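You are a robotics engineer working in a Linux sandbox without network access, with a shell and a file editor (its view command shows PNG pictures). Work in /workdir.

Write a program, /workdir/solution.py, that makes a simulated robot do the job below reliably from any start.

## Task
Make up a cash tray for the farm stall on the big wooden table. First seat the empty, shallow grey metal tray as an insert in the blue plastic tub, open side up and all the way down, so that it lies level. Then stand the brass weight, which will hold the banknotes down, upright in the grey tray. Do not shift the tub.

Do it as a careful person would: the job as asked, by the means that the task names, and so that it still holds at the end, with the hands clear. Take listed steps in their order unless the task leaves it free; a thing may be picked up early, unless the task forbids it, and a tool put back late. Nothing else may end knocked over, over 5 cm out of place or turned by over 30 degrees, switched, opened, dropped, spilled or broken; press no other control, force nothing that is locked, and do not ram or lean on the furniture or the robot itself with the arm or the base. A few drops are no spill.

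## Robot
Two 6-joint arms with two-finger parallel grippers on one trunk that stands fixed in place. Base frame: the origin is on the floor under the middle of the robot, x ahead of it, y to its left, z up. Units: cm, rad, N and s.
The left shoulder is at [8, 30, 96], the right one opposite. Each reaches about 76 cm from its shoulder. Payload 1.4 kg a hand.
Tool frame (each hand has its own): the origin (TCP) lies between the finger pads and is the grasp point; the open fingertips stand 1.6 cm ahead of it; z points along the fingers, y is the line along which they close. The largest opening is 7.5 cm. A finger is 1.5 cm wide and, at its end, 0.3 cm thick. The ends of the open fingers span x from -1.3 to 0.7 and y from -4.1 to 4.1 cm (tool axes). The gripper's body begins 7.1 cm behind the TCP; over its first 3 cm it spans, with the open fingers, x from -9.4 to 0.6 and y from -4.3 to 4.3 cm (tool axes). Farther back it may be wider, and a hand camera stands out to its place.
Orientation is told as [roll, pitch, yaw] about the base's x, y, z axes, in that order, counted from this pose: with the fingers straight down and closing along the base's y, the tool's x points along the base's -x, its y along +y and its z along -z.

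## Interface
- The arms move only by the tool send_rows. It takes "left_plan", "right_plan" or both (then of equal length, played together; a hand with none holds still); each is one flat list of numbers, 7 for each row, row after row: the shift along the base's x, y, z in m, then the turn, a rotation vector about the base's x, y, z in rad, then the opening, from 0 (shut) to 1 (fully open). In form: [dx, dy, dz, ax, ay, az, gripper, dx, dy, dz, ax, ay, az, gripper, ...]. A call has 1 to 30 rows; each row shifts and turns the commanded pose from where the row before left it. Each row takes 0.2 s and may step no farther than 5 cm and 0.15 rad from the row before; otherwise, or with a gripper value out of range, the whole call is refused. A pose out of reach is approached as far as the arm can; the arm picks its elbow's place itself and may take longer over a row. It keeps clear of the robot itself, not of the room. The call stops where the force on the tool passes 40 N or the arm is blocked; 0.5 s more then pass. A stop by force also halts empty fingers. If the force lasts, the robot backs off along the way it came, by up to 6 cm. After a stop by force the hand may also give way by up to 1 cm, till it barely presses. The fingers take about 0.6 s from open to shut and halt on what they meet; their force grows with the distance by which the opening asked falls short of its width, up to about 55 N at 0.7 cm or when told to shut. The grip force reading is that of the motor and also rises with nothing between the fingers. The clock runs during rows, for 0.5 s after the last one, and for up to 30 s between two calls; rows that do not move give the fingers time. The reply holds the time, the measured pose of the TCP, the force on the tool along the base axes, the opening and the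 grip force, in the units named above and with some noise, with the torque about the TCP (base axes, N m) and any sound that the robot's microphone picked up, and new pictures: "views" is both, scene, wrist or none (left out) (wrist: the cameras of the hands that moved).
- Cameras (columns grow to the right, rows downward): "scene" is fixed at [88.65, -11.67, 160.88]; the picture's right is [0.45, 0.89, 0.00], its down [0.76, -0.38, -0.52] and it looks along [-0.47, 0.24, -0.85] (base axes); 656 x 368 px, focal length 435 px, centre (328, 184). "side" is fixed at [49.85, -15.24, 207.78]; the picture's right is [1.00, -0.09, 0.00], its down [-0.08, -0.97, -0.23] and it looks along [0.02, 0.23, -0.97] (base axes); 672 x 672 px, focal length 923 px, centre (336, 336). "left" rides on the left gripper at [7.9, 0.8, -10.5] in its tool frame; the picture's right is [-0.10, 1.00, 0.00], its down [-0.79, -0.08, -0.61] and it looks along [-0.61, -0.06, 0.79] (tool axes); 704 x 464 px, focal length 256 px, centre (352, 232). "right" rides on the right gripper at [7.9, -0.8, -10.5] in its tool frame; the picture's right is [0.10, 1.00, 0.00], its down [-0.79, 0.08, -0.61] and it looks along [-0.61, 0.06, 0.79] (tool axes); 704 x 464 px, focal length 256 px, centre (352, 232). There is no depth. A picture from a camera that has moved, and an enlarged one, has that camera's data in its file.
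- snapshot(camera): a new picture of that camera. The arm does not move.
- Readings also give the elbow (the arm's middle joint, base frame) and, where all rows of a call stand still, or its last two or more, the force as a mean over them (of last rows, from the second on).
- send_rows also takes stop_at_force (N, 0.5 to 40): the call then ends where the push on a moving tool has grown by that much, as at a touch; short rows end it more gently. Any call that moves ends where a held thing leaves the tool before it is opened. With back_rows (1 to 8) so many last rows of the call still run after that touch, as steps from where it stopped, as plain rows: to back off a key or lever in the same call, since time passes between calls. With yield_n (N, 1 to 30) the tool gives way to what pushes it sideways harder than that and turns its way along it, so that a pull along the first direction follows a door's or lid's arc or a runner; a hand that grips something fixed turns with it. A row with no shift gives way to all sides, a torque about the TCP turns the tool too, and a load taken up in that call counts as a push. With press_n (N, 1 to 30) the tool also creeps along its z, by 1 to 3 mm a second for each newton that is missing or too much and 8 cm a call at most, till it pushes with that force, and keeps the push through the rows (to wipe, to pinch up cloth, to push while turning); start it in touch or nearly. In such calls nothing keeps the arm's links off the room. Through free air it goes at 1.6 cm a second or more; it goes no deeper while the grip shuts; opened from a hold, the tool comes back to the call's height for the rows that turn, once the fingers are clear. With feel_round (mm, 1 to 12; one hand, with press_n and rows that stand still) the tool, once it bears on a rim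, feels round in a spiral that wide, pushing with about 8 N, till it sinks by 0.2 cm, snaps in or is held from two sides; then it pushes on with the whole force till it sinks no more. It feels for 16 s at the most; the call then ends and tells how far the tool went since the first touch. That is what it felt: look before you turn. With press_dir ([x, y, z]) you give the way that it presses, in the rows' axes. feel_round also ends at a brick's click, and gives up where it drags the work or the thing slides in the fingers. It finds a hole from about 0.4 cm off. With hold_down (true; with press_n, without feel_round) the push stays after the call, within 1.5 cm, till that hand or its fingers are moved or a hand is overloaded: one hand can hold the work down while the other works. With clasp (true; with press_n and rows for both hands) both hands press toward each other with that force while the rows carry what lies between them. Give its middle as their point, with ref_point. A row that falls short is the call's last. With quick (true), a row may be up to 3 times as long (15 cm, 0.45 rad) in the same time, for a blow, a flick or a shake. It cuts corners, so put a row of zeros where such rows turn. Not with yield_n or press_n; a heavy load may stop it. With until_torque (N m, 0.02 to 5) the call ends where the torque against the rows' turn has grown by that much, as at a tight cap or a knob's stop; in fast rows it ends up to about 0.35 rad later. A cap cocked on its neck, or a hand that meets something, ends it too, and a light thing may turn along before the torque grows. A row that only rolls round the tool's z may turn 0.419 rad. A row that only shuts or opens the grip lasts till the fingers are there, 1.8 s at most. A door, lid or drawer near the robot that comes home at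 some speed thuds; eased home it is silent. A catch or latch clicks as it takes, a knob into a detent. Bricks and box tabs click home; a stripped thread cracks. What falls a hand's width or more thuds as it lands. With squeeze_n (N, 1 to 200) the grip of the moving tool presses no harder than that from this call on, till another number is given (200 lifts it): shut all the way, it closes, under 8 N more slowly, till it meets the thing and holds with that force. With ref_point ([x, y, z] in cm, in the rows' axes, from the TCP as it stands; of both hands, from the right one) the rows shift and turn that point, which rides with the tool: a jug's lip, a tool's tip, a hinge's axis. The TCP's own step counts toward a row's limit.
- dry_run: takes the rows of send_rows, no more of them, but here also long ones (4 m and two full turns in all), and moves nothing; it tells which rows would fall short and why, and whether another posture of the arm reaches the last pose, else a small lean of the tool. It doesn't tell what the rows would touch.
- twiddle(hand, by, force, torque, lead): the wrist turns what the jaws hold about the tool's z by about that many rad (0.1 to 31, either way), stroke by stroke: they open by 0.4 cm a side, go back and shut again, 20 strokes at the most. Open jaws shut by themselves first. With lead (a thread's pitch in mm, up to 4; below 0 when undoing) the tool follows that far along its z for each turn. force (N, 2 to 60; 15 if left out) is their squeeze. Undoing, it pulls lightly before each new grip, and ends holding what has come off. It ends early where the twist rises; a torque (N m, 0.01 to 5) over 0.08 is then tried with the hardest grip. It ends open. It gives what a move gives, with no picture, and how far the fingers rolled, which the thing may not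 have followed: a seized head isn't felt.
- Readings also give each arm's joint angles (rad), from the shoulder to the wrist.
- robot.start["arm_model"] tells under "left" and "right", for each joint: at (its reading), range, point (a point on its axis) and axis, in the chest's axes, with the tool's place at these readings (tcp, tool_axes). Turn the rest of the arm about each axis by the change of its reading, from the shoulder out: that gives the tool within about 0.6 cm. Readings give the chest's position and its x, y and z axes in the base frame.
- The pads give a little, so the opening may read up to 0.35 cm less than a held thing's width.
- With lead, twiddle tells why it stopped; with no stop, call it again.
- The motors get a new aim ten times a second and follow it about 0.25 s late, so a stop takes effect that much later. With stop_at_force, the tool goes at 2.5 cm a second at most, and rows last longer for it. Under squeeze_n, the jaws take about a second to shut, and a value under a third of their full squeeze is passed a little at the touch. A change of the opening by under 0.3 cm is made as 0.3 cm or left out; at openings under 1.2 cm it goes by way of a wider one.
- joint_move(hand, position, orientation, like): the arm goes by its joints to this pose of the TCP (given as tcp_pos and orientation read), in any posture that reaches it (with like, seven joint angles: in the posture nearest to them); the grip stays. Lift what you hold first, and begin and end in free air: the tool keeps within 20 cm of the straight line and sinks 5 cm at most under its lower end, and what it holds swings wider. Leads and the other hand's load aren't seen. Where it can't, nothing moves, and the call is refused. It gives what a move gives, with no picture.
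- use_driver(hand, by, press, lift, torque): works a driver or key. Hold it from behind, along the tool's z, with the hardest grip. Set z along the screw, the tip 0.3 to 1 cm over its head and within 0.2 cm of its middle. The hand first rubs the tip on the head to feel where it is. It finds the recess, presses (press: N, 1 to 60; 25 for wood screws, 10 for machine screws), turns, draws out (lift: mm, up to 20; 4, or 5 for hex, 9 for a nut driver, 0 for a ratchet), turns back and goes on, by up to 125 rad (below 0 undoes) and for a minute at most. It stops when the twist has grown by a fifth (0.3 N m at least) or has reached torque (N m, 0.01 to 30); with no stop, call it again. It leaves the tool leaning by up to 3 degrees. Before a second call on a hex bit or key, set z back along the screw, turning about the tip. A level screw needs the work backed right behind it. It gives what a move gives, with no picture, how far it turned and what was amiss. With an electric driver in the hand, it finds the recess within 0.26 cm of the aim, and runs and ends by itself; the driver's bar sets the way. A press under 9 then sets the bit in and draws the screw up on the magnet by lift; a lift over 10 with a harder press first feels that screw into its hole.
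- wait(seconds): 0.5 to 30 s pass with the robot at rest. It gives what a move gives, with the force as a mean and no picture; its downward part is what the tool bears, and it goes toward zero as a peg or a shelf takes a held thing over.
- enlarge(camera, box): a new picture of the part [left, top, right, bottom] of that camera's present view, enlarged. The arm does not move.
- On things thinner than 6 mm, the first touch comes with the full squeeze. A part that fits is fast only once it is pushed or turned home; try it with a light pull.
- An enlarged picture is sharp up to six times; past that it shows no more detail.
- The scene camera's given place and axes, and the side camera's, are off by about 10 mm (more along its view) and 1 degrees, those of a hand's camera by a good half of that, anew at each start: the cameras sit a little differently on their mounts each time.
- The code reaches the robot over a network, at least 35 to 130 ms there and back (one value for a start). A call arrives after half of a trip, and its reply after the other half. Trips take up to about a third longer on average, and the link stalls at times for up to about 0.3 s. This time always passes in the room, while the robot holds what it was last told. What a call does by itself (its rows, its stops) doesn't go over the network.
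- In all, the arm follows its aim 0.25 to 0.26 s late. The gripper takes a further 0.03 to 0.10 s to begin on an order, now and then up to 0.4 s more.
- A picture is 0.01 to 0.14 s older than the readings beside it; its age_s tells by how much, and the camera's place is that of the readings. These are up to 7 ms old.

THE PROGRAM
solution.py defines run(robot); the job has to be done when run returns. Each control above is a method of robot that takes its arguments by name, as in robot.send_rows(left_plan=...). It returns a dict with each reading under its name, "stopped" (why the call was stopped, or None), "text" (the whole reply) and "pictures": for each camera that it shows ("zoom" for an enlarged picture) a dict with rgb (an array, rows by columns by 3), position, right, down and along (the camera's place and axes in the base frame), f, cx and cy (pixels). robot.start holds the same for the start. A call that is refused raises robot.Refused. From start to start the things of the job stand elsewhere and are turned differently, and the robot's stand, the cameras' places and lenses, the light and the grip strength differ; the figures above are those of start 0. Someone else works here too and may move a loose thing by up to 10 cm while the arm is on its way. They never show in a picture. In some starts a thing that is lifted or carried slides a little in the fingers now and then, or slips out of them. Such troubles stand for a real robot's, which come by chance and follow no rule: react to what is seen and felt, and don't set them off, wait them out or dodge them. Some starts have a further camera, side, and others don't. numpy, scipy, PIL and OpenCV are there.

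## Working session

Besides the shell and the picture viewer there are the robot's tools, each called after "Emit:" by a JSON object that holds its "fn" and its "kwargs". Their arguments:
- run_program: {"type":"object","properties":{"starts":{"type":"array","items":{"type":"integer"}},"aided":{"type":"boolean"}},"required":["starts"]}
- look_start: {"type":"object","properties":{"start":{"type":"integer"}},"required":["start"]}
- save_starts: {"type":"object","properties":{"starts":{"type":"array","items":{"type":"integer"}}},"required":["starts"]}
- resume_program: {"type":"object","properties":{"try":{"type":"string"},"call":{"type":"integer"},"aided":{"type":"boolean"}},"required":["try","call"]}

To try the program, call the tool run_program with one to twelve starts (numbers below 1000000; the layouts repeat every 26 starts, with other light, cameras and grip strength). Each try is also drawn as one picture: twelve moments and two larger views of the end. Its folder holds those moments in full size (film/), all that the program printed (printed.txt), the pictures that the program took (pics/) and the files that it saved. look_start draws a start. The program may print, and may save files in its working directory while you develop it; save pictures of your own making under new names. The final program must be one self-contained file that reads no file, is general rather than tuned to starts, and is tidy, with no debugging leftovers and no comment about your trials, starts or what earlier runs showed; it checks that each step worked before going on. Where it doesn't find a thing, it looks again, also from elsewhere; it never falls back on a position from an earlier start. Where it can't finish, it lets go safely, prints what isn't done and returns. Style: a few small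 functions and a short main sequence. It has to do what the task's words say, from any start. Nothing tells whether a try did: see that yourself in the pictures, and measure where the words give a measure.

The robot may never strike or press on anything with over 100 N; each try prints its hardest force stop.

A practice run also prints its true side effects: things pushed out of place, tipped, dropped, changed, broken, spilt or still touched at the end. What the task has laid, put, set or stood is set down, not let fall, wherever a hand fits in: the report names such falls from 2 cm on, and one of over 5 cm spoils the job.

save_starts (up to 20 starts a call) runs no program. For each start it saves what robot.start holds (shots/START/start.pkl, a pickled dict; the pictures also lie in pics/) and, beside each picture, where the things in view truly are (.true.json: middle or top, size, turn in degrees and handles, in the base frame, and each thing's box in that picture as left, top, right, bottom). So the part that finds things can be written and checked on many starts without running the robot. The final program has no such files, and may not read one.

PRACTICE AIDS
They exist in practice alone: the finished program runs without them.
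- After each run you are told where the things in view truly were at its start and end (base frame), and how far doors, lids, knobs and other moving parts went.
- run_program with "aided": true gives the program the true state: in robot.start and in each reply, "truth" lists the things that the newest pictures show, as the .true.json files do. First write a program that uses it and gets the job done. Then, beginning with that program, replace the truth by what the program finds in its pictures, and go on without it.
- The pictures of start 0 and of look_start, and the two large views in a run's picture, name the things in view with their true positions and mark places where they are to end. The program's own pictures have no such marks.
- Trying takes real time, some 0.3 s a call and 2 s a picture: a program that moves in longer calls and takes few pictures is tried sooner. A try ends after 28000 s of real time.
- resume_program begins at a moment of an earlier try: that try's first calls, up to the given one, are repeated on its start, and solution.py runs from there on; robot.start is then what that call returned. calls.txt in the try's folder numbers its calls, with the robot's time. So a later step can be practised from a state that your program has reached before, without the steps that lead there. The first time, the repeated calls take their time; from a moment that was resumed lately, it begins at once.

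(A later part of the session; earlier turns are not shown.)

```bash
cd /workdir; sed -n 330,720p dev/core.py
```

```text
            seen[seen] = ~hidden_by(other, apply(thing.pose, points[seen]), eye)
    shade = np.where((source < len(hulls)) & (thing.name in SHAPES), 0.12, 0.4)
    return points[seen], normals[seen], shade[seen]


def nearest_edges(view, pixels, normals, shade, reach):
    """For each point, the offset and the clearness (0 to 1) of the best edge within about `reach` pixels."""
    half = int(min(2 * reach.max(), 70)) + 4
    offsets = np.arange(-half, half + 1)
    line = pixels[:, None] + offsets[:, None] * normals[:, None]
    colour = sum(sample(view.colour, line + (normals[:, ::-1] * [k, -k])[:, None]) for k in (-2, 0, 2)) / 3
    step = colour[:, 3:] - colour[:, :-3]
    step = np.hypot(step[..., :2].sum(2), shade[:, None] * step[..., 2]) * sample(view.free, line)[:, 1:-2]
    before, here, after = step[:, :-2], step[:, 1:-1], step[:, 2:]
    peak = (here >= before) & (here > after)
    place = offsets[2:-3] + 0.5 + peak * 0.5 * (before - after) / np.minimum(before + after - 2 * here, -1e-6)
    clear = peak * here ** 2 / (here ** 2 + 0.1 ** 2)
    best = np.arange(len(pixels)), (clear * np.exp(-0.5 * (place / reach[:, None]) ** 2)).argmax(1)
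    return place[best], clear[best]


def leverage(pose, points, directions):
    """How a small shift and turn of a pose move points that ride on it, along these directions."""
    return np.c_[directions, np.cross(points - pose[:3, 3], directions)]


def edge_terms(view, thing, edges, reach):
    """Least-squares terms that pull an outline onto the picture's edges, and how well each point sits."""
    points, normals, shade = edges
    points = apply(thing.pose, points)
    pixels, depth = view.project(points)
    scale = view.f / np.maximum(depth, 1)
    offset, clear = nearest_edges(view, pixels, normals, shade, np.maximum(reach * scale, 1.5))
    miss = offset / scale
    trust = 0.7 * np.sqrt(clear / (1 + (2 * miss / reach) ** 2)) / np.hypot(0.1 + reach / 2, 1.5 / scale)
    pulls = np.c_[normals, -(normals * (pixels - view.centre)).sum(1) / view.f] @ view.camera[:3, :3].T * trust[:, None]
    slopes = {thing: leverage(thing.pose, points, pulls), view.carrier: -leverage(view.carrier.pose, points, pulls)}
    return (slopes, miss * trust), clear * np.exp(-0.5 * (miss / np.hypot(0.1, 1 / scale)) ** 2)


def prior_terms(belief, homes):
    """Least-squares terms that hold a pose near where it is expected, and what its straying costs."""
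    miss, slopes = gap(homes[belief], belief.pose), {belief: np.eye(6)}
    if belief.parent in homes:  # a held thing slides about the grasp point, along the tool's axes
        tool, axes = belief.parent.pose, belief.parent.pose[:3, :3].T
        gripped = belief.pose @ np.linalg.inv(homes[belief]) @ homes[belief.parent]
        miss = (gap(tool, gripped).reshape(2, 3) @ axes.T).ravel()
        slopes = {key: sign * np.r_[leverage(key.pose, tool[:3, 3], axes), np.c_[0 * axes, axes]]
                  for key, sign in ((belief, 1), (belief.parent, -1))}
    surprise = 1 + ((miss / belief.sigma) ** 2).sum() / 12
    trust = np.diag(1 / belief.sigma) / np.sqrt(surprise)
    return ({key: trust @ slope for key, slope in slopes.items()}, trust @ miss), 6 * np.log(surprise)


def settle(views, things, homes, screens):
    """Move the things and the cameras till the outlines lie on edges; gives a score and each outline's support."""
    for reach in (1.5, 0.9, 0.45, 0.2):
        outlines = {(view, thing): outline(view, thing, things + screens) for view in views for thing in things}
        for _ in range(3):
            found = {key: edge_terms(*key, edges, reach) for key, edges in outlines.items() if len(edges[0])}
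            priors = [prior_terms(belief, homes) for belief in homes]
            terms = [term for term, _ in priors + list(found.values())]
            J = np.block([[slopes.get(belief, np.zeros((len(miss), 6))) for belief in homes] for slopes, miss in terms])
            steps = np.linalg.solve(J.T @ J, J.T @ np.concatenate([miss for _, miss in terms]))
            for belief, step in zip(homes, steps.reshape(-1, 6)):
                belief.pose = nudged(belief.pose, step)
    support = {key: sits for key, (_, sits) in found.items()}
    return sum((sits - 0.3).sum() for sits in support.values()) - sum(cost for _, cost in priors), support


def refine(views, things, tries, screens=()):
    """Settle several times, each time with another pose shaken, and keep the best outcome. Screens only hide things."""
    homes = {belief: belief.pose for belief in [view.carrier for view in views] + things}
    shaky = itertools.cycle([belief for belief in homes if belief.sigma is not FIRM and belief.sigma is not RESTING])
    noise, best = np.random.default_rng(0), (-np.inf, {}, homes)
    for _ in range(tries):
        score, support = settle(views, things, homes, list(screens))
        if score > best[0]:
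            best = score, support, {belief: belief.pose for belief in homes}
        shaken = next(shaky)
        shake = noise.normal(size=6) * np.maximum(shaken.sigma, LEAST_SHAKE) * (shaken.sigma > FIRM)
        move = nudged(homes[shaken], shake) @ np.linalg.inv(best[2][shaken])
        for belief, pose in best[2].items():
            belief.pose = move @ pose if shaken in (belief, belief.parent) else pose
    for belief, pose in best[2].items():
        belief.pose = pose
    return best[1]


def sureness(support, thing, views):
    """The share of a thing's visible outline that lies on edges, and the number of its points."""
    sits = np.concatenate([support.get((view, thing), []) for view in views])
    return sits.sum() / (len(sits) + 4), len(sits)


# ---------------------------------------------------------------- arms

class Arm:
    """One arm. It tracks its commanded pose (aim), its read pose, and how the true pose differs from that."""

    def __init__(self, robot, name):
        self.robot, self.name = robot, name
        self.base = np.add(robot.start["chest position"], robot.start["arm_model"][name]["point"][0]) * [1, 1, 0]
        self.base[2] = robot.start["chest position"][2]
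        self.side = np.sign(self.base[1])
        self.note(robot.start)
        self.aim, self.opening, self.held = self.read, FULLY_OPEN, None
        self.shift, self.twist, self.seen_at, self.origin = np.eye(4), np.eye(4), None, None
        self.mount = self.given_mount = np.linalg.inv(self.read) @ camera_pose(robot.start["pictures"][name])

    def note(self, reply):
        axes = Rotation.from_euler("xyz", reply[self.name + "_orientation"]).as_matrix() @ tool_axes(0, 0)
        self.read = frame(reply[self.name + "_tcp_pos"], axes)
        self.width, self.elbow = reply[self.name + "_opening"], np.array(reply[self.name + "_elbow"])

    @property
    def pose(self):
        return self.shift @ self.read @ self.twist

    @property
    def sigma(self):
        """The farther the hand has gone since it was placed by sight, the less sure its pose is."""
        if self.seen_at is None:
            return HAND_UNSEEN
        distance, angle = np.linalg.norm(gap(self.read, self.seen_at).reshape(2, 3), axis=1)
        return HAND_SEEN * min(0.3 + distance / 30 + angle / 1.5, 1)

    def as_read(self, pose):
        return np.linalg.inv(self.shift) @ pose @ self.twist.T

    def learn(self, true_pose):
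        self.shift = frame(true_pose[:3, 3] - self.read[:3, 3])
        self.twist, self.seen_at = frame(axes=self.read[:3, :3].T @ true_pose[:3, :3]), self.read

    def parts(self):
        """Convex parts that cover the hand and the forearm, in the base frame."""
        wrist, out, pitch = self.wrist(self.pose)
        link = frame(self.base + wrist, tool_axes(np.arctan2(out[1], out[0]), pitch))
        motor = apply(link, box((-9.5, 3), (-3.5, 3.5), (-4, 3.5)))
        joint = apply(link, box((-3, 4), (-3.5, 3.5), (-11, 0)))
        neck = np.r_[ball(np.array([-4.4, 0, -9]), 3.3), ball(np.array([-4.4, 0, -16]), 3.3)]
        camera = np.r_[ball(CAMERA, 2.1), ball(np.array([-1, 0, -12]), 1)]
        parts = [apply(self.pose, part) for part in hand_parts(self.width) + [neck, camera]]
        return parts + [motor, np.r_[joint, ball(self.elbow, 5)]]

    def wrist(self, poses):
        """For these tool poses: the wrist's place from the base, the level direction of that, and the wrist's pitch."""
        place = apply(poses, np.array([[-4.4, 0, -16.65]]))[..., 0, :] - self.base
        out = place * [1, 1, 0] / np.linalg.norm(place[..., :2], axis=-1, keepdims=True)
        return place, out, np.arctan2((poses[..., :3, 2] * out).sum(-1), -poses[..., 2, 2])

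    def margin(self, poses):
        """By about how many cm read poses lie inside the arm's reach and the range of its wrist."""
        upper, fore, x = 26.4, 25.2, poses[..., :3, 0]
        wrist, out, pitch = self.wrist(poses)
        r, h = (wrist * out).sum(-1) - 2 - 7.4 * np.sin(pitch), wrist[..., 2] + 7.4 * np.cos(pitch)
        span = np.hypot(r, h)
        slope = np.arctan2(r, h) + np.arccos(np.clip((fore ** 2 + span ** 2 - upper ** 2) / (2 * fore * span), -1, 1))
        ahead = out * np.cos(pitch)[..., None] + UP * np.sin(pitch)[..., None]
        roll = np.arccos(np.clip(-(x * ahead).sum(-1), -1, 1))
        return np.minimum.reduce([upper + fore - span, 20 * (slope + pitch - 1.365), 20 * (2.06 - roll)])

    def polar(self, pose):
        """A pose as bearing, radius and height from the arm's base, yaw from that bearing, lean and tilt."""
        x, y, z = pose[:3, 3] - self.base
        bearing = np.arctan2(y, x)
        yaw, tilt, pitch = Rotation.from_matrix(turn(-bearing * UP) @ pose[:3, :3] * [-1, 1, -1]).as_euler("ZXY")
        return np.array([bearing, np.hypot(x, y), z, yaw, -pitch, tilt])

    def from_polar(self, bearing, radius, z, yaw, lean, tilt):
        """The inverse of polar, drawn in toward the base or leant forward as far as reach demands."""
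        for give in np.arange(0, 15, 0.25):
            for r, leant in ((radius - give, lean), (radius, lean + 3 * DEG * give)):
                pose = frame(self.base + turn(bearing * UP) @ [r, 0, z], tool_axes(bearing + yaw, leant, tilt))
                if self.margin(pose) > 0.2:
                    return pose
        raise Trouble(f"the {self.name} arm cannot reach the pose")

    def send(self, aims):
        for first in range(0, len(aims), 30):
            rows = []
            for aim in aims[first:first + 30]:
                step, self.aim = gap(aim, self.aim), aim
                rows += [*step[:3] / 100, *step[3:], self.opening / FULLY_OPEN]
            reply = self.robot.send_rows(**{self.name + "_plan": [float(value) for value in rows]})
            self.note(reply)
            if reply["stopped"]:
                self.aim = self.read
            if self.held and (self.width < JAWS[self.held.name].least or "left the tool" in (reply["stopped"] or "")):
                name, self.held = self.held.name, None
                raise Dropped(f"the {name} slipped out of the fingers")
            if reply["stopped"]:
                raise Trouble(reply["stopped"])

    def glide(self, aim, pace):
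        """Lead the aim round the arm's base to a new one, by at most `pace` cm a row."""
        start, end = self.polar(self.aim), self.polar(aim)
        for count in range(1, 200):
            aims = [self.from_polar(*values) for values in np.linspace(start, end, count + 1)[1:]]
            steps = np.array([gap(b, a) for a, b in zip([self.aim] + aims, aims)]).reshape(-1, 2, 3)
            if (np.linalg.norm(steps, axis=2) <= [pace, 0.035 * pace]).all():
                return self.send(aims)
        raise Trouble(f"the {self.name} arm has no smooth way to the pose")

    def move(self, pose, pace=1.0, rounds=3):
        """Bring the true tool pose here. The aim keeps its lead over the reading, which makes up for sag."""
        goal = self.as_read(pose)
        for _ in range(rounds):
            if (np.linalg.norm(gap(goal, self.read).reshape(2, 3), axis=1) < [0.18, 0.8 * DEG]).all():
                break
            swing = turn((self.polar(goal)[0] - self.polar(self.read)[0]) * UP)
            lead = gap(self.aim, self.read).reshape(2, 3) @ swing.T
            most = np.array([[3.5, 3.5, 7.5], [0.2] * 3] if self.held else [[1.0, 1.0, 1.5], [0.04] * 3])
            self.glide(nudged(goal, np.clip(lead, np.maximum(-most, [-9, -9, -1.2]), most).ravel()), pace)

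    def grip(self, opening):
        self.opening = opening
        self.send([self.aim] * 2)

    def carry(self, pose, pace=1.0):
        """Bring the held thing here."""
        self.move(pose @ np.linalg.inv(self.held.grasp), pace)

    def set_down(self, pose, opening, supported=True):
        """Lower the held thing to the pose, let what supports it there take it over, and let go."""
        self.carry(raised(pose, 0.15), pace=0.6)
        if supported:
            self.glide(raised(self.read, -0.5), pace=0.7)
        self.release(opening)

    def release(self, opening):
        self.held, start = None, self.pose
        self.grip(opening)
        self.move(raised(start, 1.5), rounds=2)
        self.move(raised(start, 7.5), rounds=1)

    def carry_back(self):
        """Bring the held thing over the spot that it was taken from."""
        for pose in (self.pose @ self.held.grasp, self.origin):
            self.carry(self.held.lifted(pose), pace=1.5)

    def travel(self, pose):
        """Move the empty hand to a pose by way of a height that clears the things."""
        for stop in (self.pose, pose):
            if stop[2, 3] < TABLE + 11:
                self.move(raised(stop, TABLE + 11 - stop[2, 3]), 3.5 if stop is pose else 1.5, rounds=1)
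        self.move(pose, 3.5, rounds=2)

    def park(self):
        if self.opening == 0:
            self.release(min(self.width + 1.0, FULLY_OPEN))
        pose = frame([24, 47 * self.side, 100], tool_axes(0.6 * self.side, 20 * DEG))
        if np.linalg.norm(gap(pose, self.pose)[:3]) > 3:
            self.travel(pose)
        if np.linalg.norm(gap(self.aim, self.read)[:3]) > 1.3:  # a free, empty hand rests near its aim
            self.aim = self.read


# ---------------------------------------------------------------- the table and what is on it

class World:
    """The cameras, the arms, and what is known of the things."""

    def __init__(self, robot):
        self.robot, self.things, self.bare = robot, {}, None
        self.snags = []  # where a hand's camera was when a move went wrong
        self.arms = [Arm(robot, "left"), Arm(robot, "right")]
        self.cameras = {name: Belief(camera_pose(picture), FIRM) for name, picture in robot.start["pictures"].items()
                        if name in ("scene", "side")}

    @property
    def busy(self):
        """The arm that holds something, if any."""
        return next((arm for arm in self.arms if arm.held), None)

    def fixed_views(self, around=None):
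        """New views of the fixed cameras: whole, or enlarged around a point."""
        views = []
        for name, camera in self.cameras.items():
            if around is None:
                view = View(self.robot.snapshot(camera=name)["pictures"][name], camera)
            else:
                whole = View(self.robot.start["pictures"][name], camera)
                pixels = whole.project(ball(around, 15))[0]
                corners = np.clip([pixels.min(0), pixels.max(0)], 0, whole.free.shape[::-1]).astype(int)
                if (corners[1] - corners[0]).min() < 40:
                    continue
                view = View(self.robot.enlarge(camera=name, box=corners.ravel().tolist())["pictures"]["zoom"], camera)
            view.blank([part for arm in self.arms for part in arm.parts()], 0.8)
            views.append(view)
        return views

    def hand_picture(self, arm):
        picture = self.robot.snapshot(camera=arm.name)["pictures"][arm.name]
        arm.read = camera_pose(picture) @ np.linalg.inv(arm.given_mount)
        return picture

    def hand_view(self, arm):
        view = View(self.hand_picture(arm), Belief(arm.pose, arm.sigma), arm.mount)
        view.blank([apply(arm.pose, part) for part in hand_parts(arm.width)], 0.3)
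        return view

    def survey(self, arm, y):
        """Hold the open hand over the table; place its camera by the fingers, and the hand by the known things."""
        arm.opening = FULLY_OPEN
        arm.travel(frame([47, y, TABLE + 16], tool_axes(np.arctan2(y - arm.base[1], 41), 15 * DEG)))
        view = View(self.hand_picture(arm), Belief(arm.given_mount, HAND_CAMERA))
        view.free[300:] = 0
        fingers = Belief(np.eye(4), FIRM, parts=finger_parts(arm.width))
        if sureness(refine([view], [fingers], 20), fingers, [view])[0] > 0.65:
            arm.mount = view.carrier.pose
        view, things = self.hand_view(arm), [Belief(thing.pose, FIRM, name) for name, thing in self.things.items()]
        support = refine([view], things, 40)
        if any(sureness(support, thing, [view])[0] > 0.6 for thing in things if thing.name != "weight"):
            arm.learn(view.carrier.pose)
        return view

    def acquaint(self, arm):
        """Survey with an arm that has not done so yet."""
        for y in (24, 12, 34):
            if arm.mount is arm.given_mount or arm.seen_at is None:
                self.survey(arm, y * arm.side)
        arm.park()

    def detect(self, name, views):
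        """Search the views for a thing that stands on the table."""
        found = []
        for view in views:
            still = Belief(view.carrier.pose, FIRM)
            view.carrier, carrier = still, view.carrier
            for pose, likeness in guesses(view, name):
                thing = Belief(pose, np.array([1, 1, 0.7, DEG, DEG, 5 * DEG]), name)
                sure = sureness(refine([view], [thing], 4), thing, [view])[0]
                if sure > 0.38:
                    found.append((sure + likeness, thing.pose))
            view.carrier = carrier
        if found:
            self.things[name] = Belief(max(found, key=itemgetter(0))[1], LOOSE, name)
            self.level(name)
        return bool(found)

    def holders(self, name):
        """The things that this one may be in."""
        return [self.things[other] for other in ORDER[:ORDER.index(name)] if other in self.things]

    def floor(self, name, pose):
        """The height of what a thing at this pose would rest on."""
        floors = [holder.pose[2, 3] + FLOOR[holder.name] for holder in self.holders(name) if over(holder, pose)]
        return max(floors, default=TABLE)

    def level(self, name):
        """Take a thing that stands about level, or a lying weight, to rest on the floor under it."""
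        thing = self.things[name]
        height, axis = self.floor(name, thing.pose), thing.pose[:3, 2]
        if axis[2] > np.cos(5 * DEG) and thing.pose[2, 3] < height + 3:
            thing.pose, thing.sigma = standing(thing.pose, height), RESTING
        elif name == "weight" and lying(thing.pose):
            axes = turn(np.arctan2(axis[1], axis[0]) * UP) @ turn([0, 90 * DEG, 0])
            thing.pose, thing.sigma = frame([*thing.pose[:2, 3], height + 2.15], axes), RESTING

    def examine(self, name):
        """Tell from enlarged views whether a thing stands, leans or lies."""
        thing, holders = self.things[name], self.holders(name)
        views, found = self.fixed_views(thing.pose[:3, 3] + UP), []
        for pose in [thing.pose] + postures(name, thing.pose, [view.camera[:3, 3] for view in views]):
            trial = Belief(pose, np.array([1, 1, 0.7, *[DEG if name == "weight" else 5 * DEG] * 2, 8 * DEG]), name)
            sure = sureness(refine(views, [trial], 3, holders), trial, views)[0]
            found.append((sure + 0.05 * (pose is thing.pose), trial.pose))
        thing.pose, thing.sigma = max(found, key=itemgetter(0))[1], LOOSE
        self.level(name)

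    def find(self, name, views):
        """Look for a thing in the fixed cameras' views, then with the free hands from several places."""
        self.things.pop(name, None)
        if self.detect(name, views):
            return
        for y, arm in itertools.product((24, 6, 42), [arm for arm in self.arms if not arm.held]):
            views = [self.survey(arm, y * arm.side)]
            arm.park()
            if self.detect(name, views + self.fixed_views()):
                return
        raise Trouble(f"the {name} is not to be seen")

    def take_stock(self):
        """With the free hands out of the way, find all that is not held, and where the table is bare."""
        for arm in self.arms:
            if not arm.held:
                arm.park()
        views = self.fixed_views()
        for name in SHAPES:
            if not (self.busy and self.busy.held.name == name):
```

```bash
cd /workdir; sed -n 720,1100p dev/core.py
```

```text
            if not (self.busy and self.busy.held.name == name):
                self.find(name, views)
        if not self.busy:
            wooden = [(abs(view.top_view(0)) < [0.1, 0.14, 0.5]).all(2) for view in views]
            covered = [self.covered(thing, 2.5) for thing in self.things.values()]
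            self.bare = cv2.medianBlur(np.any(wooden + covered, axis=0).astype(np.uint8), 5)

    @staticmethod
    def covered(thing, margin):
        """The cells of GRID within the margin of a thing."""
        points = apply(np.linalg.inv(thing.pose), GRID) * [1, 1, 0] + (9 if thing.name in FLOOR else 1) * UP
        return depth_inside(thing.name, points) > -margin

    def calibrate(self):
        """Make the fixed cameras agree with each other and with things that stand on a level table."""
        things = list(self.things.values())
        views = [view for thing in things for view in self.fixed_views(thing.pose[:3, 3] + 2 * UP)]
        for camera in self.cameras.values():
            camera.sigma = FIXED_CAMERA
        for thing in things:
            thing.sigma = RESTING * [5, 5, 1, 1, 1, 1]
        refine(views, things, 16)
        for belief in things + list(self.cameras.values()):
            belief.sigma = RESTING if belief.name else FIRM

    def look(self, arm, name):
        """Correct a thing, its neighbours and the hand from new pictures, and check that none is far from its place."""
        thing = self.things[name]
        expected = arm.pose @ thing.grasp if arm.held else thing.pose
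        views = self.fixed_views(expected[:3, 3] + UP) + [self.hand_view(arm)]
        if arm.held:
            thing.pose = arm.pose @ thing.grasp
        before = {t: t.pose for t in self.things.values() if np.linalg.norm(gap(t.pose, thing.pose)[:2]) < 28}
        hand = views[-1].carrier
        thing.parent = hand if arm.held else None
        support = refine(views, list(before), 20)
        for other, pose in before.items():
            sure, points = sureness(support, other, views)
            if other is arm.held:
                shift = gap(np.linalg.inv(hand.pose) @ other.pose, other.grasp)[:3]
            else:
                shift = gap(other.pose, pose)[:2]
            if points > 25 and sure < 0.42 or np.linalg.norm(shift) > 1.5:
                other.pose = pose
                if other is arm.held:
                    raise Trouble(f"the {name} is not seen in the fingers")
                if other is thing or other.name in FLOOR and np.linalg.norm(gap(pose, thing.pose)[:2]) < 8:
                    raise Moved(f"the {other.name} is not where it was")
        arm.learn(hand.pose)
        if arm.held:
            thing.grasp, thing.sigma = np.linalg.inv(arm.pose) @ thing.pose, HELD[name]

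    def free_spots(self, name):
        """Poses on bare table, clear of its edge and of the other things, where a thing can be put down."""
        covered = [self.covered(thing, 1.5) for thing in self.things.values() if thing.name != name]
        taken = np.any([self.bare == 0] + covered, axis=0)
        front = min(apply(thing.pose, thing.parts[0])[:, 0].min() for thing in self.things.values()) + 3
        spots, handy = [], (abs(GRID[..., 1]) < 40) & (GRID[..., 0] > front) & (GRID[..., 0] < 66)
        for yaw in [0.0] if name == "weight" else np.arange(0, 180, 20) * DEG:
            free = handy & (cv2.filter2D(taken.astype(np.float32), -1, footprint(name, yaw, 1.0)) < 0.5)
            spots += [frame(point, turn(yaw * UP)) for point in GRID[::4, ::6][free[::4, ::6]]]
        return spots

    def in_place(self, name):
        """Whether a thing stands level on the floor of the one that it goes in."""
        holder = self.things[GOES_IN[name]]
        pose = np.linalg.inv(holder.pose) @ self.things[name].pose
        inside = depth_inside(holder.name, apply(pose, ring(*SHAPES[name][0][1]))).min() > -0.3
        return inside and abs(pose[2, 3] - FLOOR[holder.name]) < 0.45 and pose[2, 2] > np.cos(4 * DEG)


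# ---------------------------------------------------------------- planning

# Grasps are tool poses in a thing's frame. Each may be used in several ways, as the thing's symmetry allows.
Grasps = namedtuple("Grasps", "tools ways costs")
Plan = namedtuple("Plan", "arm take rest")


def ways_to_use(name, tool):
    """The weight may face anywhere. The tray may face either way, and be left tipped up about the pinched wall."""
    if name == "weight":
        return [(frame(axes=turn(yaw * UP)), 0) for yaw in np.arange(0, 360, 12) * DEG]
    pivot = tool[:3, 3]
    hinge = np.cross(UP, tool[:3, 1]) * np.sign(pivot @ tool[:3, 1])
    return [(frame(axes=turn(end * UP)) @ frame(pivot, turn(hinge * tip * DEG)) @ frame(-pivot), (tip / 7) ** 2)
            for end in (0, np.pi) for tip in (0, 5, 10, 15)]


def make_grasps(name, choices):
    uses = [ways_to_use(name, tool) for tool, _ in choices]
    return Grasps(np.array([tool for tool, _ in choices]), np.array([[way for way, _ in use] for use in uses]),
                  np.array([[cost + extra for _, extra in use] for use, (_, cost) in zip(uses, choices)]))


def wall_pinch(facing, half, side, lean, along):
    out, yaw = turn(facing * UP)[:, 0], facing - side * 90 * DEG
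    height = FLOOR["tray"] + 0.15 + 1.6 * np.cos(lean) + 0.6 * np.sin(lean)
    return frame(half * out + along * tool_axes(yaw, 0)[:, 0] + height * UP, tool_axes(yaw, lean))


GRASPS = {
    "tray": make_grasps("tray", [
        (wall_pinch(facing, half, side, lean, along), 1.2 * lean ** 2 + 0.12 * along ** 2)
        for facing, half, alongs in ((0, 7.35, (0, 2.5)), (90 * DEG, 5.35, (0, 2.5, 4.5)))
        for along in alongs for side in (1, -1) for lean in np.arange(0, 51, 5) * DEG]),
    "weight": make_grasps("weight", [
        (frame(height * UP, tool_axes(0, lean)), 0.8 * (lean - 20 * DEG) ** 2 + height - 2.4)
        for height, leans in ((2.4, (15, 51)), (3.0, (15, 56)), (5.4, (55, 66)))
        for lean in np.arange(*leans, 5) * DEG]),
    "lying weight": make_grasps("weight", [
        (frame(2.1 * UP, tool_axes(0, lean + end * 90 * DEG)), 0.8 * (lean - 10 * DEG) ** 2)
        for end in (1, -1) for lean in np.arange(-30, 51, 5) * DEG]),
}


def opening_at(world, name, pose, taking=False):
    """The fingers open less inside the tub."""
    if over(world.things["tub"], pose):
        return JAWS[name].narrow if taking else JAWS[name].parting
    return JAWS[name].wide


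def effort(world, arm, name, grasps, pose, taking):
    """For each grasp, the least cost of taking or leaving a thing at this pose, and the way to do so."""
    tools, opening = pose @ grasps.ways @ grasps.tools[:, None], opening_at(world, name, pose, taking)
    foot = world.things[name].foot(pose)
    low, high = (arm.margin(arm.as_read(raised(tools, height))) for height in (0, CARRY - foot))
    margin = np.minimum(low, high)
    if taking:  # the thing is level, and may be drawn in a little as it rises
        fit = (low > 0.4) & (high > -1.2) & (grasps.ways[..., 2, 2] > np.cos(DEG))
    else:
        fit = margin > 0.4
    fit &= apply(tools, box((-0.8, 0.6), (-opening / 2, opening / 2), [1.6]))[..., 2].min(-1) > foot + 0.2
    cost = np.where(fit, grasps.costs + 0.3 * np.maximum(3.5 - margin, 0) ** 2 - 0.02 * np.minimum(margin, 10), np.inf)
    points = apply(tools[fit], hand_skin(opening))
    room = [distance_to(thing, points).min(1) for thing in world.things.values() if thing.name != name]
    room = np.min(room + [points[:, -14:, 2].min(1) - TABLE - 0.3], axis=0)
    cost[fit] += np.where(room > 0.15, 0.25 / np.maximum(room, 0.15) ** 2, np.inf)
    for snag in world.snags:
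        cost += 3 * (np.linalg.norm(apply(tools, CAMERA[None])[..., 0, :2] - snag, axis=-1) < 3.5)
    return cost.min(1), grasps.ways[np.arange(len(cost)), cost.argmin(1)]


def goals(world, name):
    """Where in its holder a thing may be let go, with a cost for being off the middle or off the floor."""
    holder = world.things[GOES_IN[name]]
    if name == "tray":
        places = [(x, 0, z, 4 * z ** 2) for x in (-0.7, 0.7) for z in (0, 1, 1.7)]
    else:
        places = [(x, y, 0, 0.05 * x * x + 0.2 * y * y) for x in (-3, -1.5, 0, 1.5, 3) for y in (-1.2, 0, 1.2)]
    return [(holder.pose @ frame([x, y, z + FLOOR[holder.name]]), cost) for x, y, z, cost in places]


def finishing(world, name, grasps, ends):
    """For each arm and grasp, the least cost of leaving a thing at one of these ends."""
    return {arm: np.min([effort(world, arm, name, grasps, end, False)[0] + cost for end, cost in ends], axis=0)
            for arm in world.arms}


def stopovers(world, name, grasps, spots, finish):
    """The spots where a thing may be grasped anew, with the cost of going on from there."""
    for spot in spots:
        cost = min((effort(world, arm, name, grasps, spot, True)[0] + finish[arm]).min() for arm in world.arms)
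        if cost < np.inf:
            yield spot, cost + 2.5


def stage(world, name):
    """The grasps, ends and stopover spots for a thing. A lying weight is first to be left so that it tips upright."""
    grasps, ends, spots = GRASPS[name], goals(world, name), world.free_spots(name)
    if not lying(world.things[name].pose):
        return grasps, ends, spots
    spots = spots[::len(spots) // 40 + 1]
    upright = stopovers(world, name, grasps, spots, finishing(world, name, grasps, ends))
    ends = [(pose, cost) for spot, cost in upright for pose in tipped(spot, 20 * DEG)]
    return GRASPS["lying weight"], ends, [pose for spot in spots for pose in tipped(spot, 90 * DEG)]


def plan_move(world, name):
    """The best next move for a thing, held or not: straight to its end, or else to a stopover."""
    thing, (all_grasps, ends, spots) = world.things[name], stage(world, name)
    if world.busy:
        grasps = make_grasps(name, [(np.linalg.inv(thing.grasp), 0)])
        takes = {world.busy: (np.zeros(1), np.eye(4)[None])}
    else:
        grasps = all_grasps
        takes = {arm: effort(world, arm, name, grasps, thing.pose, True) for arm in world.arms}

    def options(targets):
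        for (arm, (taking, takes_by)), (target, cost) in itertools.product(takes.items(), targets):
            leaving, leaves_by = effort(world, arm, name, grasps, target, False)
            i = (taking + leaving).argmin()
            rest = np.linalg.inv(world.things[GOES_IN[name]].pose) @ target @ leaves_by[i]
            yield taking[i] + leaving[i] + cost, Plan(arm, takes_by[i] @ grasps.tools[i], rest)

    best, finish = min(options(ends), key=itemgetter(0)), finishing(world, name, all_grasps, ends)
    if best[0] > min(costs.min() for costs in finish.values()) + 4:
        best = min([best, *options(stopovers(world, name, all_grasps, spots, finish))], key=itemgetter(0))
    if best[0] == np.inf:
        raise Trouble(f"no grasp brings the {name} to its place")
    return best[1]


# ---------------------------------------------------------------- the job

def seize(world, name, plan):
    """Come down on a thing in stages and grip it."""
    arm, thing = plan.arm, world.things[name]
    for other in world.arms:
        if other is not arm:
            other.park()
    arm.opening = opening_at(world, name, thing.pose, taking=True)
    arm.travel(raised(thing.pose @ plan.take, HOVER[name][0]))
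    for height in HOVER[name][1:] + (0, 0):
        world.look(arm, name)
        arm.move(raised(thing.pose @ plan.take, height))
    if np.linalg.norm(gap(arm.pose, thing.pose @ plan.take)[:3]) > 0.9:
        raise Trouble(f"the fingers did not get down to the {name}")
    arm.grip(0)
    if not JAWS[name].least < arm.width < JAWS[name].most:
        raise Trouble(f"the fingers missed the {name}")
    arm.held, arm.origin = thing, thing.pose
    thing.sigma, thing.grasp = TAKEN[name], np.linalg.inv(arm.pose) @ thing.pose


def pick(world, name, plan):
    """Grip a thing and lift it level."""
    seize(world, name, plan)
    arm, start = plan.arm, plan.arm.pose
    arm.move(raised(start, 1.0), rounds=6)
    arm.move(raised(start, 3.5))
    world.look(arm, name)
    arm.carry(arm.held.lifted(arm.origin))
    world.look(arm, name)


def in_line(thing, pose, slack):
    """Whether every part of a thing is close to where it would be at this pose."""
    miss = apply(thing.pose, thing.parts[0]) - apply(pose, thing.parts[0])
    return np.linalg.norm(miss[:, :2], axis=1).max() < 0.35 + slack and abs(miss[:, 2]).max() < 0.5 + slack


def put(world, name, plan):
    """Bring the held thing in line over its place, lower it in stages and let go."""
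    arm, thing, holder = plan.arm, world.things[name], world.things[GOES_IN[name]]
    foot = thing.foot(holder.pose @ plan.rest)
    for height in np.maximum(np.array([CARRY, TABLE + 6.1, TABLE + 3.5, TABLE + 1.7]) - foot, 0.3):
        for _ in range(4):
            arm.carry(raised(holder.pose @ plan.rest, height), pace=2.0 if height > 6 else 1.0)
            world.look(arm, name)
            if in_line(thing, raised(holder.pose @ plan.rest, height), slack=0.1 * height):
                break
        else:
            raise Trouble(f"the {name} does not come in line with its place")
    rest = holder.pose @ plan.rest
    floor = world.floor(name, rest)
    arm.set_down(rest, opening_at(world, name, rest), supported=foot < floor + 0.5)
    thing.pose, thing.sigma = rest if lying(rest) else standing(rest, floor), LOOSE
    world.look(arm, name)
    world.level(name)


def put_back(world):
    arm = world.busy
    if arm:
        arm.carry_back()
        arm.set_down(arm.origin, opening_at(world, arm.held.name, arm.origin))


def recover(world, name, mishap):
    """Get back to a known state. A held thing is put back, unless only its holder has moved."""
    print(f"{mishap}; looking again")
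    if not isinstance(mishap, (Moved, Dropped)):
        world.snags += [apply(arm.pose, CAMERA)[0, :2] for arm in world.arms]
    if world.busy and isinstance(mishap, Moved):
        world.busy.carry_back()
    else:
        put_back(world)
    world.take_stock()
    if not world.busy:
        world.examine(name)


def bring(world, name):
    """Get a thing into its holder, in as many moves and attempts as it takes."""
    mishap, owed = None, 0  # a thing that falls into its place is owed some attempts to set it down properly
    for _ in range(16):
        try:
            if mishap:
                recover(world, name, mishap)
            if not world.busy:
                if world.in_place(name) and owed <= 0:
                    return
                pick(world, name, plan_move(world, name))
            put(world, name, plan_move(world, name))
            mishap, owed = None, 0
        except Trouble as trouble:
            mishap, owed = trouble, 3 if isinstance(trouble, Dropped) else owed - 1
    raise Trouble(f"the {name} could not be set in the {GOES_IN[name]} ({mishap})")


def clear_hands(world):
    for step in [partial(put_back, world)] + [arm.park for arm in world.arms]:
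        try:
            step()
        except (Trouble, world.robot.Refused) as trouble:
            print(f"while clearing the hands: {trouble}")


def run(robot):
    world, to_do = World(robot), dict(GOES_IN)
    try:
        world.take_stock()
        world.calibrate()
        for arm in world.arms:
            world.acquaint(arm)
        for name in GOES_IN:
            bring(world, name)
            print(f"the {name} is in the {to_do.pop(name)}")
    except (Trouble, robot.Refused) as trouble:
        print(f"{trouble}; not done:", ", ".join(f"the {name} in the {holder}" for name, holder in to_do.items()))
    clear_hands(world)
```

```bash
cd /workdir; cat dev/tlie.py; echo ------; cat dev/tplan.py; echo ------; cat dev/resume.py; echo -----; cat dev/exp1.py; echo -----; cat dev/debug.py; echo -----; cat dev/extra.py; cat dev/mk.sh; cat dev/sum.sh; cat dev/data.py
```

```text
from tplan import *
rng=np.random.default_rng(int(sys.argv[1])); mode=sys.argv[2]
def sim2(w,name='weight'):
    out=[]
    for hop in range(5):
        t0=time.time(); t=w.things[name]
        try: plan=plan_move(w,name)
        except Trouble as e: out.append('FAIL'); return out
        arm=plan.arm; d=desc(w,name,plan); t.grasp=np.linalg.inv(plan.take); arm.held=t; t1=time.time()
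        try: p2=plan_move(w,name)
        except Trouble as e: out.append('FAIL2'); arm.held=None; return out
        arm.held=None; t.pose=w.things[GOES_IN[name]].pose@p2.rest
        out.append(f"{d} -> {desc(w,name,plan)} tilt {np.degrees(np.arccos(min(1,t.pose[2,2]))):.0f} at {t.pose[:2,3].round()} ({t1-t0:.0f}s,{time.time()-t1:.0f}s)")
        if not lying(t.pose): return out
        w.level(name)
    return out+['FAIL3']
for s in rng.permutation(13)[:int(sys.argv[3])]:
    r,w=world(s); tub=w.things['tub'].pose; p0=w.things['weight'].pose
    w.things['tray'].pose=tub@frame([0.5,0,0.4])
    for k in range(2):
        t=w.things['weight']
        while True:
            if mode=='in': p=w.things['tray'].pose@frame([rng.uniform(-5,5),rng.uniform(-3,3),0.35],turn(rng.uniform(0,6.3)*UP))
            else: p=frame(p0[:3,3]+[*rng.normal(0,3,2),0]+(tub[:3,3]-p0[:3,3])*rng.uniform(0,0.4),turn(rng.uniform(0,6.3)*UP))
            t.pose=tipped(p,90*DEG)[0]; pts=apply(t.pose,np.vstack(t.parts))
            if mode=='in' and depth_inside('tray',apply(np.linalg.inv(w.things['tray'].pose),pts)).min()>0.2: break
            if mode!='in' and distance_to(w.things['tub'],pts).min()>0.1 and not over(w.things['tub'],p): break
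        w.level('weight'); print(s,t.pose[:2,3].round(),'knob toward',np.degrees(np.arctan2(t.pose[1,2],t.pose[0,2])).round())
        for l in sim2(w): print('    ',l,flush=True)
------
from data import *
def desc(w,name,plan):
    t=w.things[name]; tool=t.pose@plan.take; p=plan.arm.polar(tool)
    return f"{plan.arm.name} r={p[1]:.1f} yaw={np.degrees(p[3]):.0f} lean={np.degrees(p[4]):.0f} m={plan.arm.margin(tool):.1f}"
def room(w,name,tool):
    t=w.things[name]
    return min(distance_to(o,apply(tool,hand_skin(opening_at(w,name,t.pose)))).min() for o in w.things.values() if o is not t)
def sim(w,name):
    out=[]
    for hop in range(4):
        t0=time.time()
        try: plan=plan_move(w,name)
        except Trouble as e: out.append('FAIL'); break
        t=w.things[name]; arm=plan.arm; d=desc(w,name,plan); r0=room(w,name,t.pose@plan.take)
        t.grasp=np.linalg.inv(plan.take); arm.held=t; t1=time.time()
        try: p2=plan_move(w,name)
        except Trouble as e: out.append('FAIL2'); arm.held=None; break
        arm.held=None
        t.pose=w.things[GOES_IN[name]].pose@p2.rest; d2=desc(w,name,plan)
        r1=room(w,name,t.pose@plan.take)
        t.pose=frame(t.pose[:3,3],turn(np.arctan2(t.pose[1,0],t.pose[0,0])*UP)); w.level(name)
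        out.append(f"{d} room={r0:.1f} -> {d2} room={r1:.1f} at {t.pose[:2,3].round()} tcp {plan.take[:3,3].round(1)} ({t1-t0:.1f}s,{time.time()-t1:.1f}s)")
        if w.in_place(name): break
    else: out.append('FAIL3')
    return out
core.Arm.park=lambda s:None
def world(s):
    r=Fake(s); w=World(r); w.take_stock(); w.calibrate(); return r,w
if __name__=='__main__':
  for s in range(13):
    r,w=world(s)
    print(s,{n:(gap(t.pose,r.truth[n])[:2].round(1).tolist()) for n,t in w.things.items()})
    for name in('tray','weight'):
        for l in sim(w,name): print('   ',name,l)
------

def _unpack(r):
    r=dict(r)
    if r.get('pictures'): r['pictures']={k:dict(p,rgb=cv2.imdecode(p['rgb'],1)) for k,p in r['pictures'].items()}
    return r
def _resumed(robot,path,n):
    st,log,looks=pickle.load(open(f'/workdir/runs/{path}/log.pkl','rb'))
    robot.start=_unpack(st); w=World(robot); S=looks[n][1]
    w.cameras={n:Belief(p,FIRM) for n,p in S['cams'].items()}
    r=robot.wait(seconds=0.5)
    for A,d in zip(w.arms,S['arms']):
        A.__dict__.update({k:d[k] for k in('shift','twist','seen_at','mount','given_mount')}); A.note(r); A.aim=A.read; A.opening=A.width
    return w
def _peek(w,arm,label):
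    w.robot.snapshot(camera='scene'); T=_TRUE['500 gram weight']
    OUT(f"   PEEK {label} centre {T['centre']} tilt {T.get('tilt')} tcp {_v(arm.pose[:3,3])} width {arm.width} force {_LOG[-2][2].get(arm.name+'_finger_force')}")
-----

def _run(robot):
    w=_resumed(robot,'015_start61',14)
    for squeeze in (200,35,22,14,10):
        w.take_stock(); w.examine('weight')
        if not lying(w.things['weight'].pose): break
        OUT('=== squeeze',squeeze)
        try:
            plan, pose = plan_standing_up(w), w.things["weight"].pose
            seize(w, "weight", plan, squeeze=squeeze)
            arm, start = plan.arm, plan.arm.pose
            _peek(w,arm,'gripped')
            path=((0.3, 1.0, 4), (1.3, 2.6, 3), (3.3, 4.4, 5))
            for back, up, rounds in path+path[1::-1]+((0,0,3),):
                arm.move(frame(up * UP - back * pose[:3, 2]) @ start, rounds=rounds); _peek(w,arm,f'{back} {up}')
            arm.glide(raised(arm.read, -0.3), pace=0.7)
            arm.release(5.8)
        except Trouble as e: OUT('TROUBLE',e)
-----


# ================================================================ practice wrapper
import pickle, time, copy, traceback
_F=open('out.txt','w')
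def OUT(*a): print(*a,file=_F,flush=True)
_NAMES={'tray':('nut catch tray',1.0,90),'weight':('500 gram weight',2.95,0),'tub':('blue tray',0.4,0)}
_LOG=[]; _LOOKS=[]; _TRUE={}; _CLOCK=[0]
def _pack(r):
    r=dict(r)
    if r.get('pictures'): r['pictures']={k:dict(p,rgb=cv2.imencode('.png',np.ascontiguousarray(p['rgb']))[1]) for k,p in r['pictures'].items()}
    return r
class _Rec:
    def __init__(s,robot): s.robot=robot; s.start=robot.start; s.Refused=robot.Refused; s.note(s.start)
    def note(s,r):
        for t in r.get('truth') or []: _TRUE[t['name']]=t
        if 'clock' in r: _CLOCK[0]=r['clock']
    def __getattr__(s,k):
        def f(**kw):
            r=getattr(s.robot,k)(**kw); _LOG.append((k,kw,_pack(r))); s.note(r)
            if r.get('stopped'): OUT('   STOPPED',r['stopped'])
            return r
        return f
def _v(x,n=2): return '['+' '.join(f'{v:.{n}f}' for v in x)+']'
def _g(a,b):
    g=gap(a,b); return _v(g[:3])+_v(g[3:]/DEG,1)
def _th(t):
    s=f'{t.name} {_v(t.pose[:3,3])} yaw {np.degrees(np.arctan2(t.pose[1,0],t.pose[0,0])):.1f} tilt {np.degrees(np.arccos(min(1,t.pose[2,2]))):.1f}'
    k,h,dy=_NAMES[t.name]
    if k in _TRUE:
        T=_TRUE[k]; c=np.array(T.get('centre',T.get('top')))
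        s+=f" | err {_v(t.pose[:3,3]+h*t.pose[:3,2]-c)} yaw {(np.degrees(np.arctan2(t.pose[1,0],t.pose[0,0]))-T['yaw']-dy+90)%180-90:.1f} T tilt {T.get('tilt')}"
    return s
def _state(w):
    return dict(things={n:dict(pose=t.pose,sigma=t.sigma,grasp=t.grasp) for n,t in w.things.items()},cams={n:c.pose for n,c in w.cameras.items()},
        arms=[{k:(v.name if k=='held' and v else v) for k,v in a.__dict__.items() if k!='robot'} for a in w.arms])
_last={}
_refine=refine
def refine(views,things,*a):
    s=_refine(views,things,*a); _last.update(views=views,things=things,support=s,poses={t:t.pose for t in things}); return s
def _overlay(name):
    ims=[]
    pics=[p for k,kw,r in _LOG[-8:] for p in (r.get('pictures') or {}).values()][-len(_last['views']):]
    for v,p in zip(_last['views'],pics):
        im=cv2.imdecode(p['rgb'],1).copy()
        if im.shape[:2]!=v.free.shape: continue
        im[v.free==0]=im[v.free==0]//3*2
        for t in _last['things']:
            keep=t.pose; t.pose=_last['poses'][t]; pts=outline(v,t,_last['things'])[0]
            if len(pts):
                for q in v.project(apply(t.pose,pts))[0]: cv2.circle(im,(int(q[0]*4),int(q[1]*4)),5,(255,0,255) if t.name!='tub' else (255,255,0),-1,cv2.LINE_AA,2)
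            t.pose=keep
        ims.append(cv2.resize(im,(im.shape[1]*464//im.shape[0],464),interpolation=cv2.INTER_AREA))
    if ims: cv2.imwrite(name,np.hstack(ims)[...,::-1],[cv2.IMWRITE_JPEG_QUALITY,88])
def _sure():
    return ' '.join(f"{t.name}:"+'/'.join(f"{sureness(_last['support'],t,[v])[0]:.2f}" for v in _last['views']) for t in _last['things'])
_look=World.look
def _look2(w,arm,name,*a,**k):
    n=len(_LOOKS); _LOOKS.append((len(_LOG),_state(w),arm.name,name,a,k)); before=arm.pose; t0=time.process_time()
    try: return _look(w,arm,name,*a,**k)
    finally:
        OUT(f' LOOK {n} call {len(_LOG)} t={_CLOCK[0]} cpu {time.process_time()-t0:.1f} {arm.name} {_sure()} hand+{_g(arm.pose,before)} w={arm.width}')
        for t in _last['things']:
            if t.name==name or t.name==GOES_IN[name]: OUT('     ',_th(t))
        if arm.held: OUT('      grasp',_g(np.linalg.inv(arm.held.grasp),_last.get('take',np.eye(4))))
        _overlay(f'look{n:02d}.jpg')
World.look=_look2
_survey=World.survey
def _survey2(w,arm,y):
    r=_survey(w,arm,y); OUT(f' SURVEY {arm.name} {y} mount {_g(arm.mount,arm.given_mount)} hand {_g(arm.pose,arm.read)} {_sure()}'); _overlay(f'survey_{arm.name}_{len(_LOG)}.jpg'); return r
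World.survey=_survey2
_find=World.find
def _find2(w,name,v):
    _find(w,name,v); OUT('FIND call',len(_LOG),_th(w.things[name]))
World.find=_find2
_exa=World.examine
def _exa2(w,name):
    t0=time.process_time(); _exa(w,name); t=w.things[name]; OUT('EXAMINE call',len(_LOG),_th(t),'axis',_v(t.pose[:3,2]),f'cpu {time.process_time()-t0:.1f}')
World.examine=_exa2
_cal=World.calibrate
def _cal2(w):
    _cal(w); OUT('CAL',_sure())
    for t in w.things.values(): OUT('     ',_th(t))
World.calibrate=_cal2
_move=Arm.move
def _move2(a,pose,*x,**k):
    n=len(_LOG); _move(a,pose,*x,**k)
    OUT(f'   move {a.name} z={pose[2,3]:.1f} calls {len(_LOG)-n} err {_g(a.pose,pose)} lead {_g(a.aim,a.read)} m {a.margin(a.aim):.1f}')
Arm.move=_move2
_grip=Arm.grip
def _grip2(a,o,*x):
    p=a.pose; _grip(a,o,*x); OUT(f'   grip {o} -> {a.width} drift {_g(a.pose,p)} at z={a.pose[2,3]:.2f}')
Arm.grip=_grip2
_plan=plan_move
def plan_move(w,name):
    t0=time.process_time(); p=_plan(w,name); _last['take']=p.take if not w.busy else _last.get('take')
    a=p.arm; d=lambda T:f"r={a.polar(T)[1]:.1f} yaw,lean,tilt={_v(a.polar(T)[3:]/DEG,0)} m={a.margin(a.as_read(T)):.1f}"
    rest=w.things[GOES_IN[name]].pose@p.rest
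    OUT(f'PLAN {name} call {len(_LOG)} {a.name} tcp {_v(p.take[:3,3],1)} {d(w.things[name].pose@p.take)} -> rest {_v(p.rest[:3,3],1)} tip {np.degrees(np.arccos(min(1,p.rest[2,2]))):.0f} cpu {time.process_time()-t0:.1f}'+(' '+d(rest@p.take) if w.busy else ''))
    return p
_print=print
def print(*a,**k):
    _print(*a,**k)
    if 'file' not in k: OUT('PRINT',*a)
_run=run
def run(robot):
    try: _run(_Rec(robot))
    except Exception: OUT(traceback.format_exc()); raise
    finally:
        OUT('END clock',_CLOCK[0],'calls',len(_LOG)); pickle.dump((_pack(robot.start),_LOG,_LOOKS),open('log.pkl','wb'))
-----

# fault injection: (distance from the tub's middle, height of the foot, tilt, direction of tilt)
_MODES={(112,33):dict(tray=(9,8,0,0),weight=(0,8,0,0)),
        (78,100):dict(tray=(5,8,0,0),weight=(7.5,8,0,0)),
        (106,51):dict(tray=(12,8,0,0),weight=(0,7,25,90)),
        (144,39):dict(tray=(7,8,0,0),weight=(20,5,30,90)),
        (142,20):dict(tray=(3,8,0,0),weight=(20,5,30,180)),
        (88,-24):dict(tray=(10,8,0,0),weight=(10,8,0,0))}
_MODE={}
_put=put
def put(w,name,plan):
    if name not in _MODE: return _put(w,name,plan)
    D,h,tilt,way=_MODE.pop(name); arm=plan.arm; tub=w.things['tub'].pose
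    a=arm.polar(arm.pose); b=arm.polar(raised(w.things[GOES_IN[name]].pose@plan.rest,7.5)@np.linalg.inv(arm.held.grasp))
    for s in np.linspace(0,1,100):
        T=arm.from_polar(*(a+(b-a)*s))@arm.held.grasp
        if np.linalg.norm(gap(T,tub)[:2])<=D: break
    arm.carry(T,2.0)
    axis=turn(way*DEG*UP)@arm.pose[:3,1]
    T=frame([*T[:2,3],TABLE+h],turn(axis*tilt*DEG)@T[:3,:3])
    if tilt: arm.carry(T,1.0)
    arm.held=None; arm.grip(FULLY_OPEN); arm.aim=arm.read; arm.move(raised(arm.pose,2.5),rounds=1); arm.opening=0.0
    OUT('INJECT',name,T[:3,3].round(1))
    raise Dropped(f'the {name} was dropped for practice')
_run1=_run
def _run(robot):
    p=robot.start['pictures']['scene']['position']
    for k,m in _MODES.items():
        if abs(k[0]-p[0])<1.1 and abs(k[1]-p[1])<1.1: _MODE.update(m)
    OUT('MODE',_MODE)
    _run1(robot)
cd /workdir; cat dev/core.py dev/debug.py > solution.py; python3 -m py_compile solution.py
for d in "$@"; do echo "== $d"; grep -E "PLAN|PRINT|grip|Trace|Error|END" $d/out.txt | cut -c1-150; done
import sys,pickle,glob,json,time; sys.path.insert(0,'dev')
import core
from core import *
from mont import mont
NAMES={'tray':('nut catch tray',1.0,90),'weight':('500 gram weight',2.95,0),'tub':('blue tray',0.4,0)}
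def truth(lst):
    T={t['name']:t for t in lst}; out={}
    for n,(k,h,dy) in NAMES.items():
        if k in T:
            t=T[k]; c=np.array(t.get('centre',t.get('top')))
            out[n]=frame(c-h*UP,turn(UP*DEG*(t['yaw']+dy)))
    return out
class Fake:
    def __init__(s,n):
        s.start=pickle.load(open(f'shots/{n}/start.pkl','rb'))
        s.truth=truth(sum([json.load(open(f))['things'] for f in glob.glob(f'shots/{n}/pics/*.true.json')],[]))
    def snapshot(s,camera): return {'pictures':{camera:s.start['pictures'][camera]}}
    def enlarge(s,camera,box):
        p=dict(s.start['pictures'][camera]); l,t,r,b=box; k=2
        p['rgb']=cv2.resize(p['rgb'][t:b,l:r],None,fx=k,fy=k,interpolation=cv2.INTER_CUBIC); p['f']*=k; p['cx']=(p['cx']-l)*k; p['cy']=(p['cy']-t)*k
        return {'pictures':{'zoom':p}}
SHOTS=sorted(int(x.split('/')[1]) for x in glob.glob('shots/*'))
def yawerr(A,B): return (np.degrees(np.arctan2(A[1,0],A[0,0])-np.arctan2(B[1,0],B[0,0]))+90)%180-90
```

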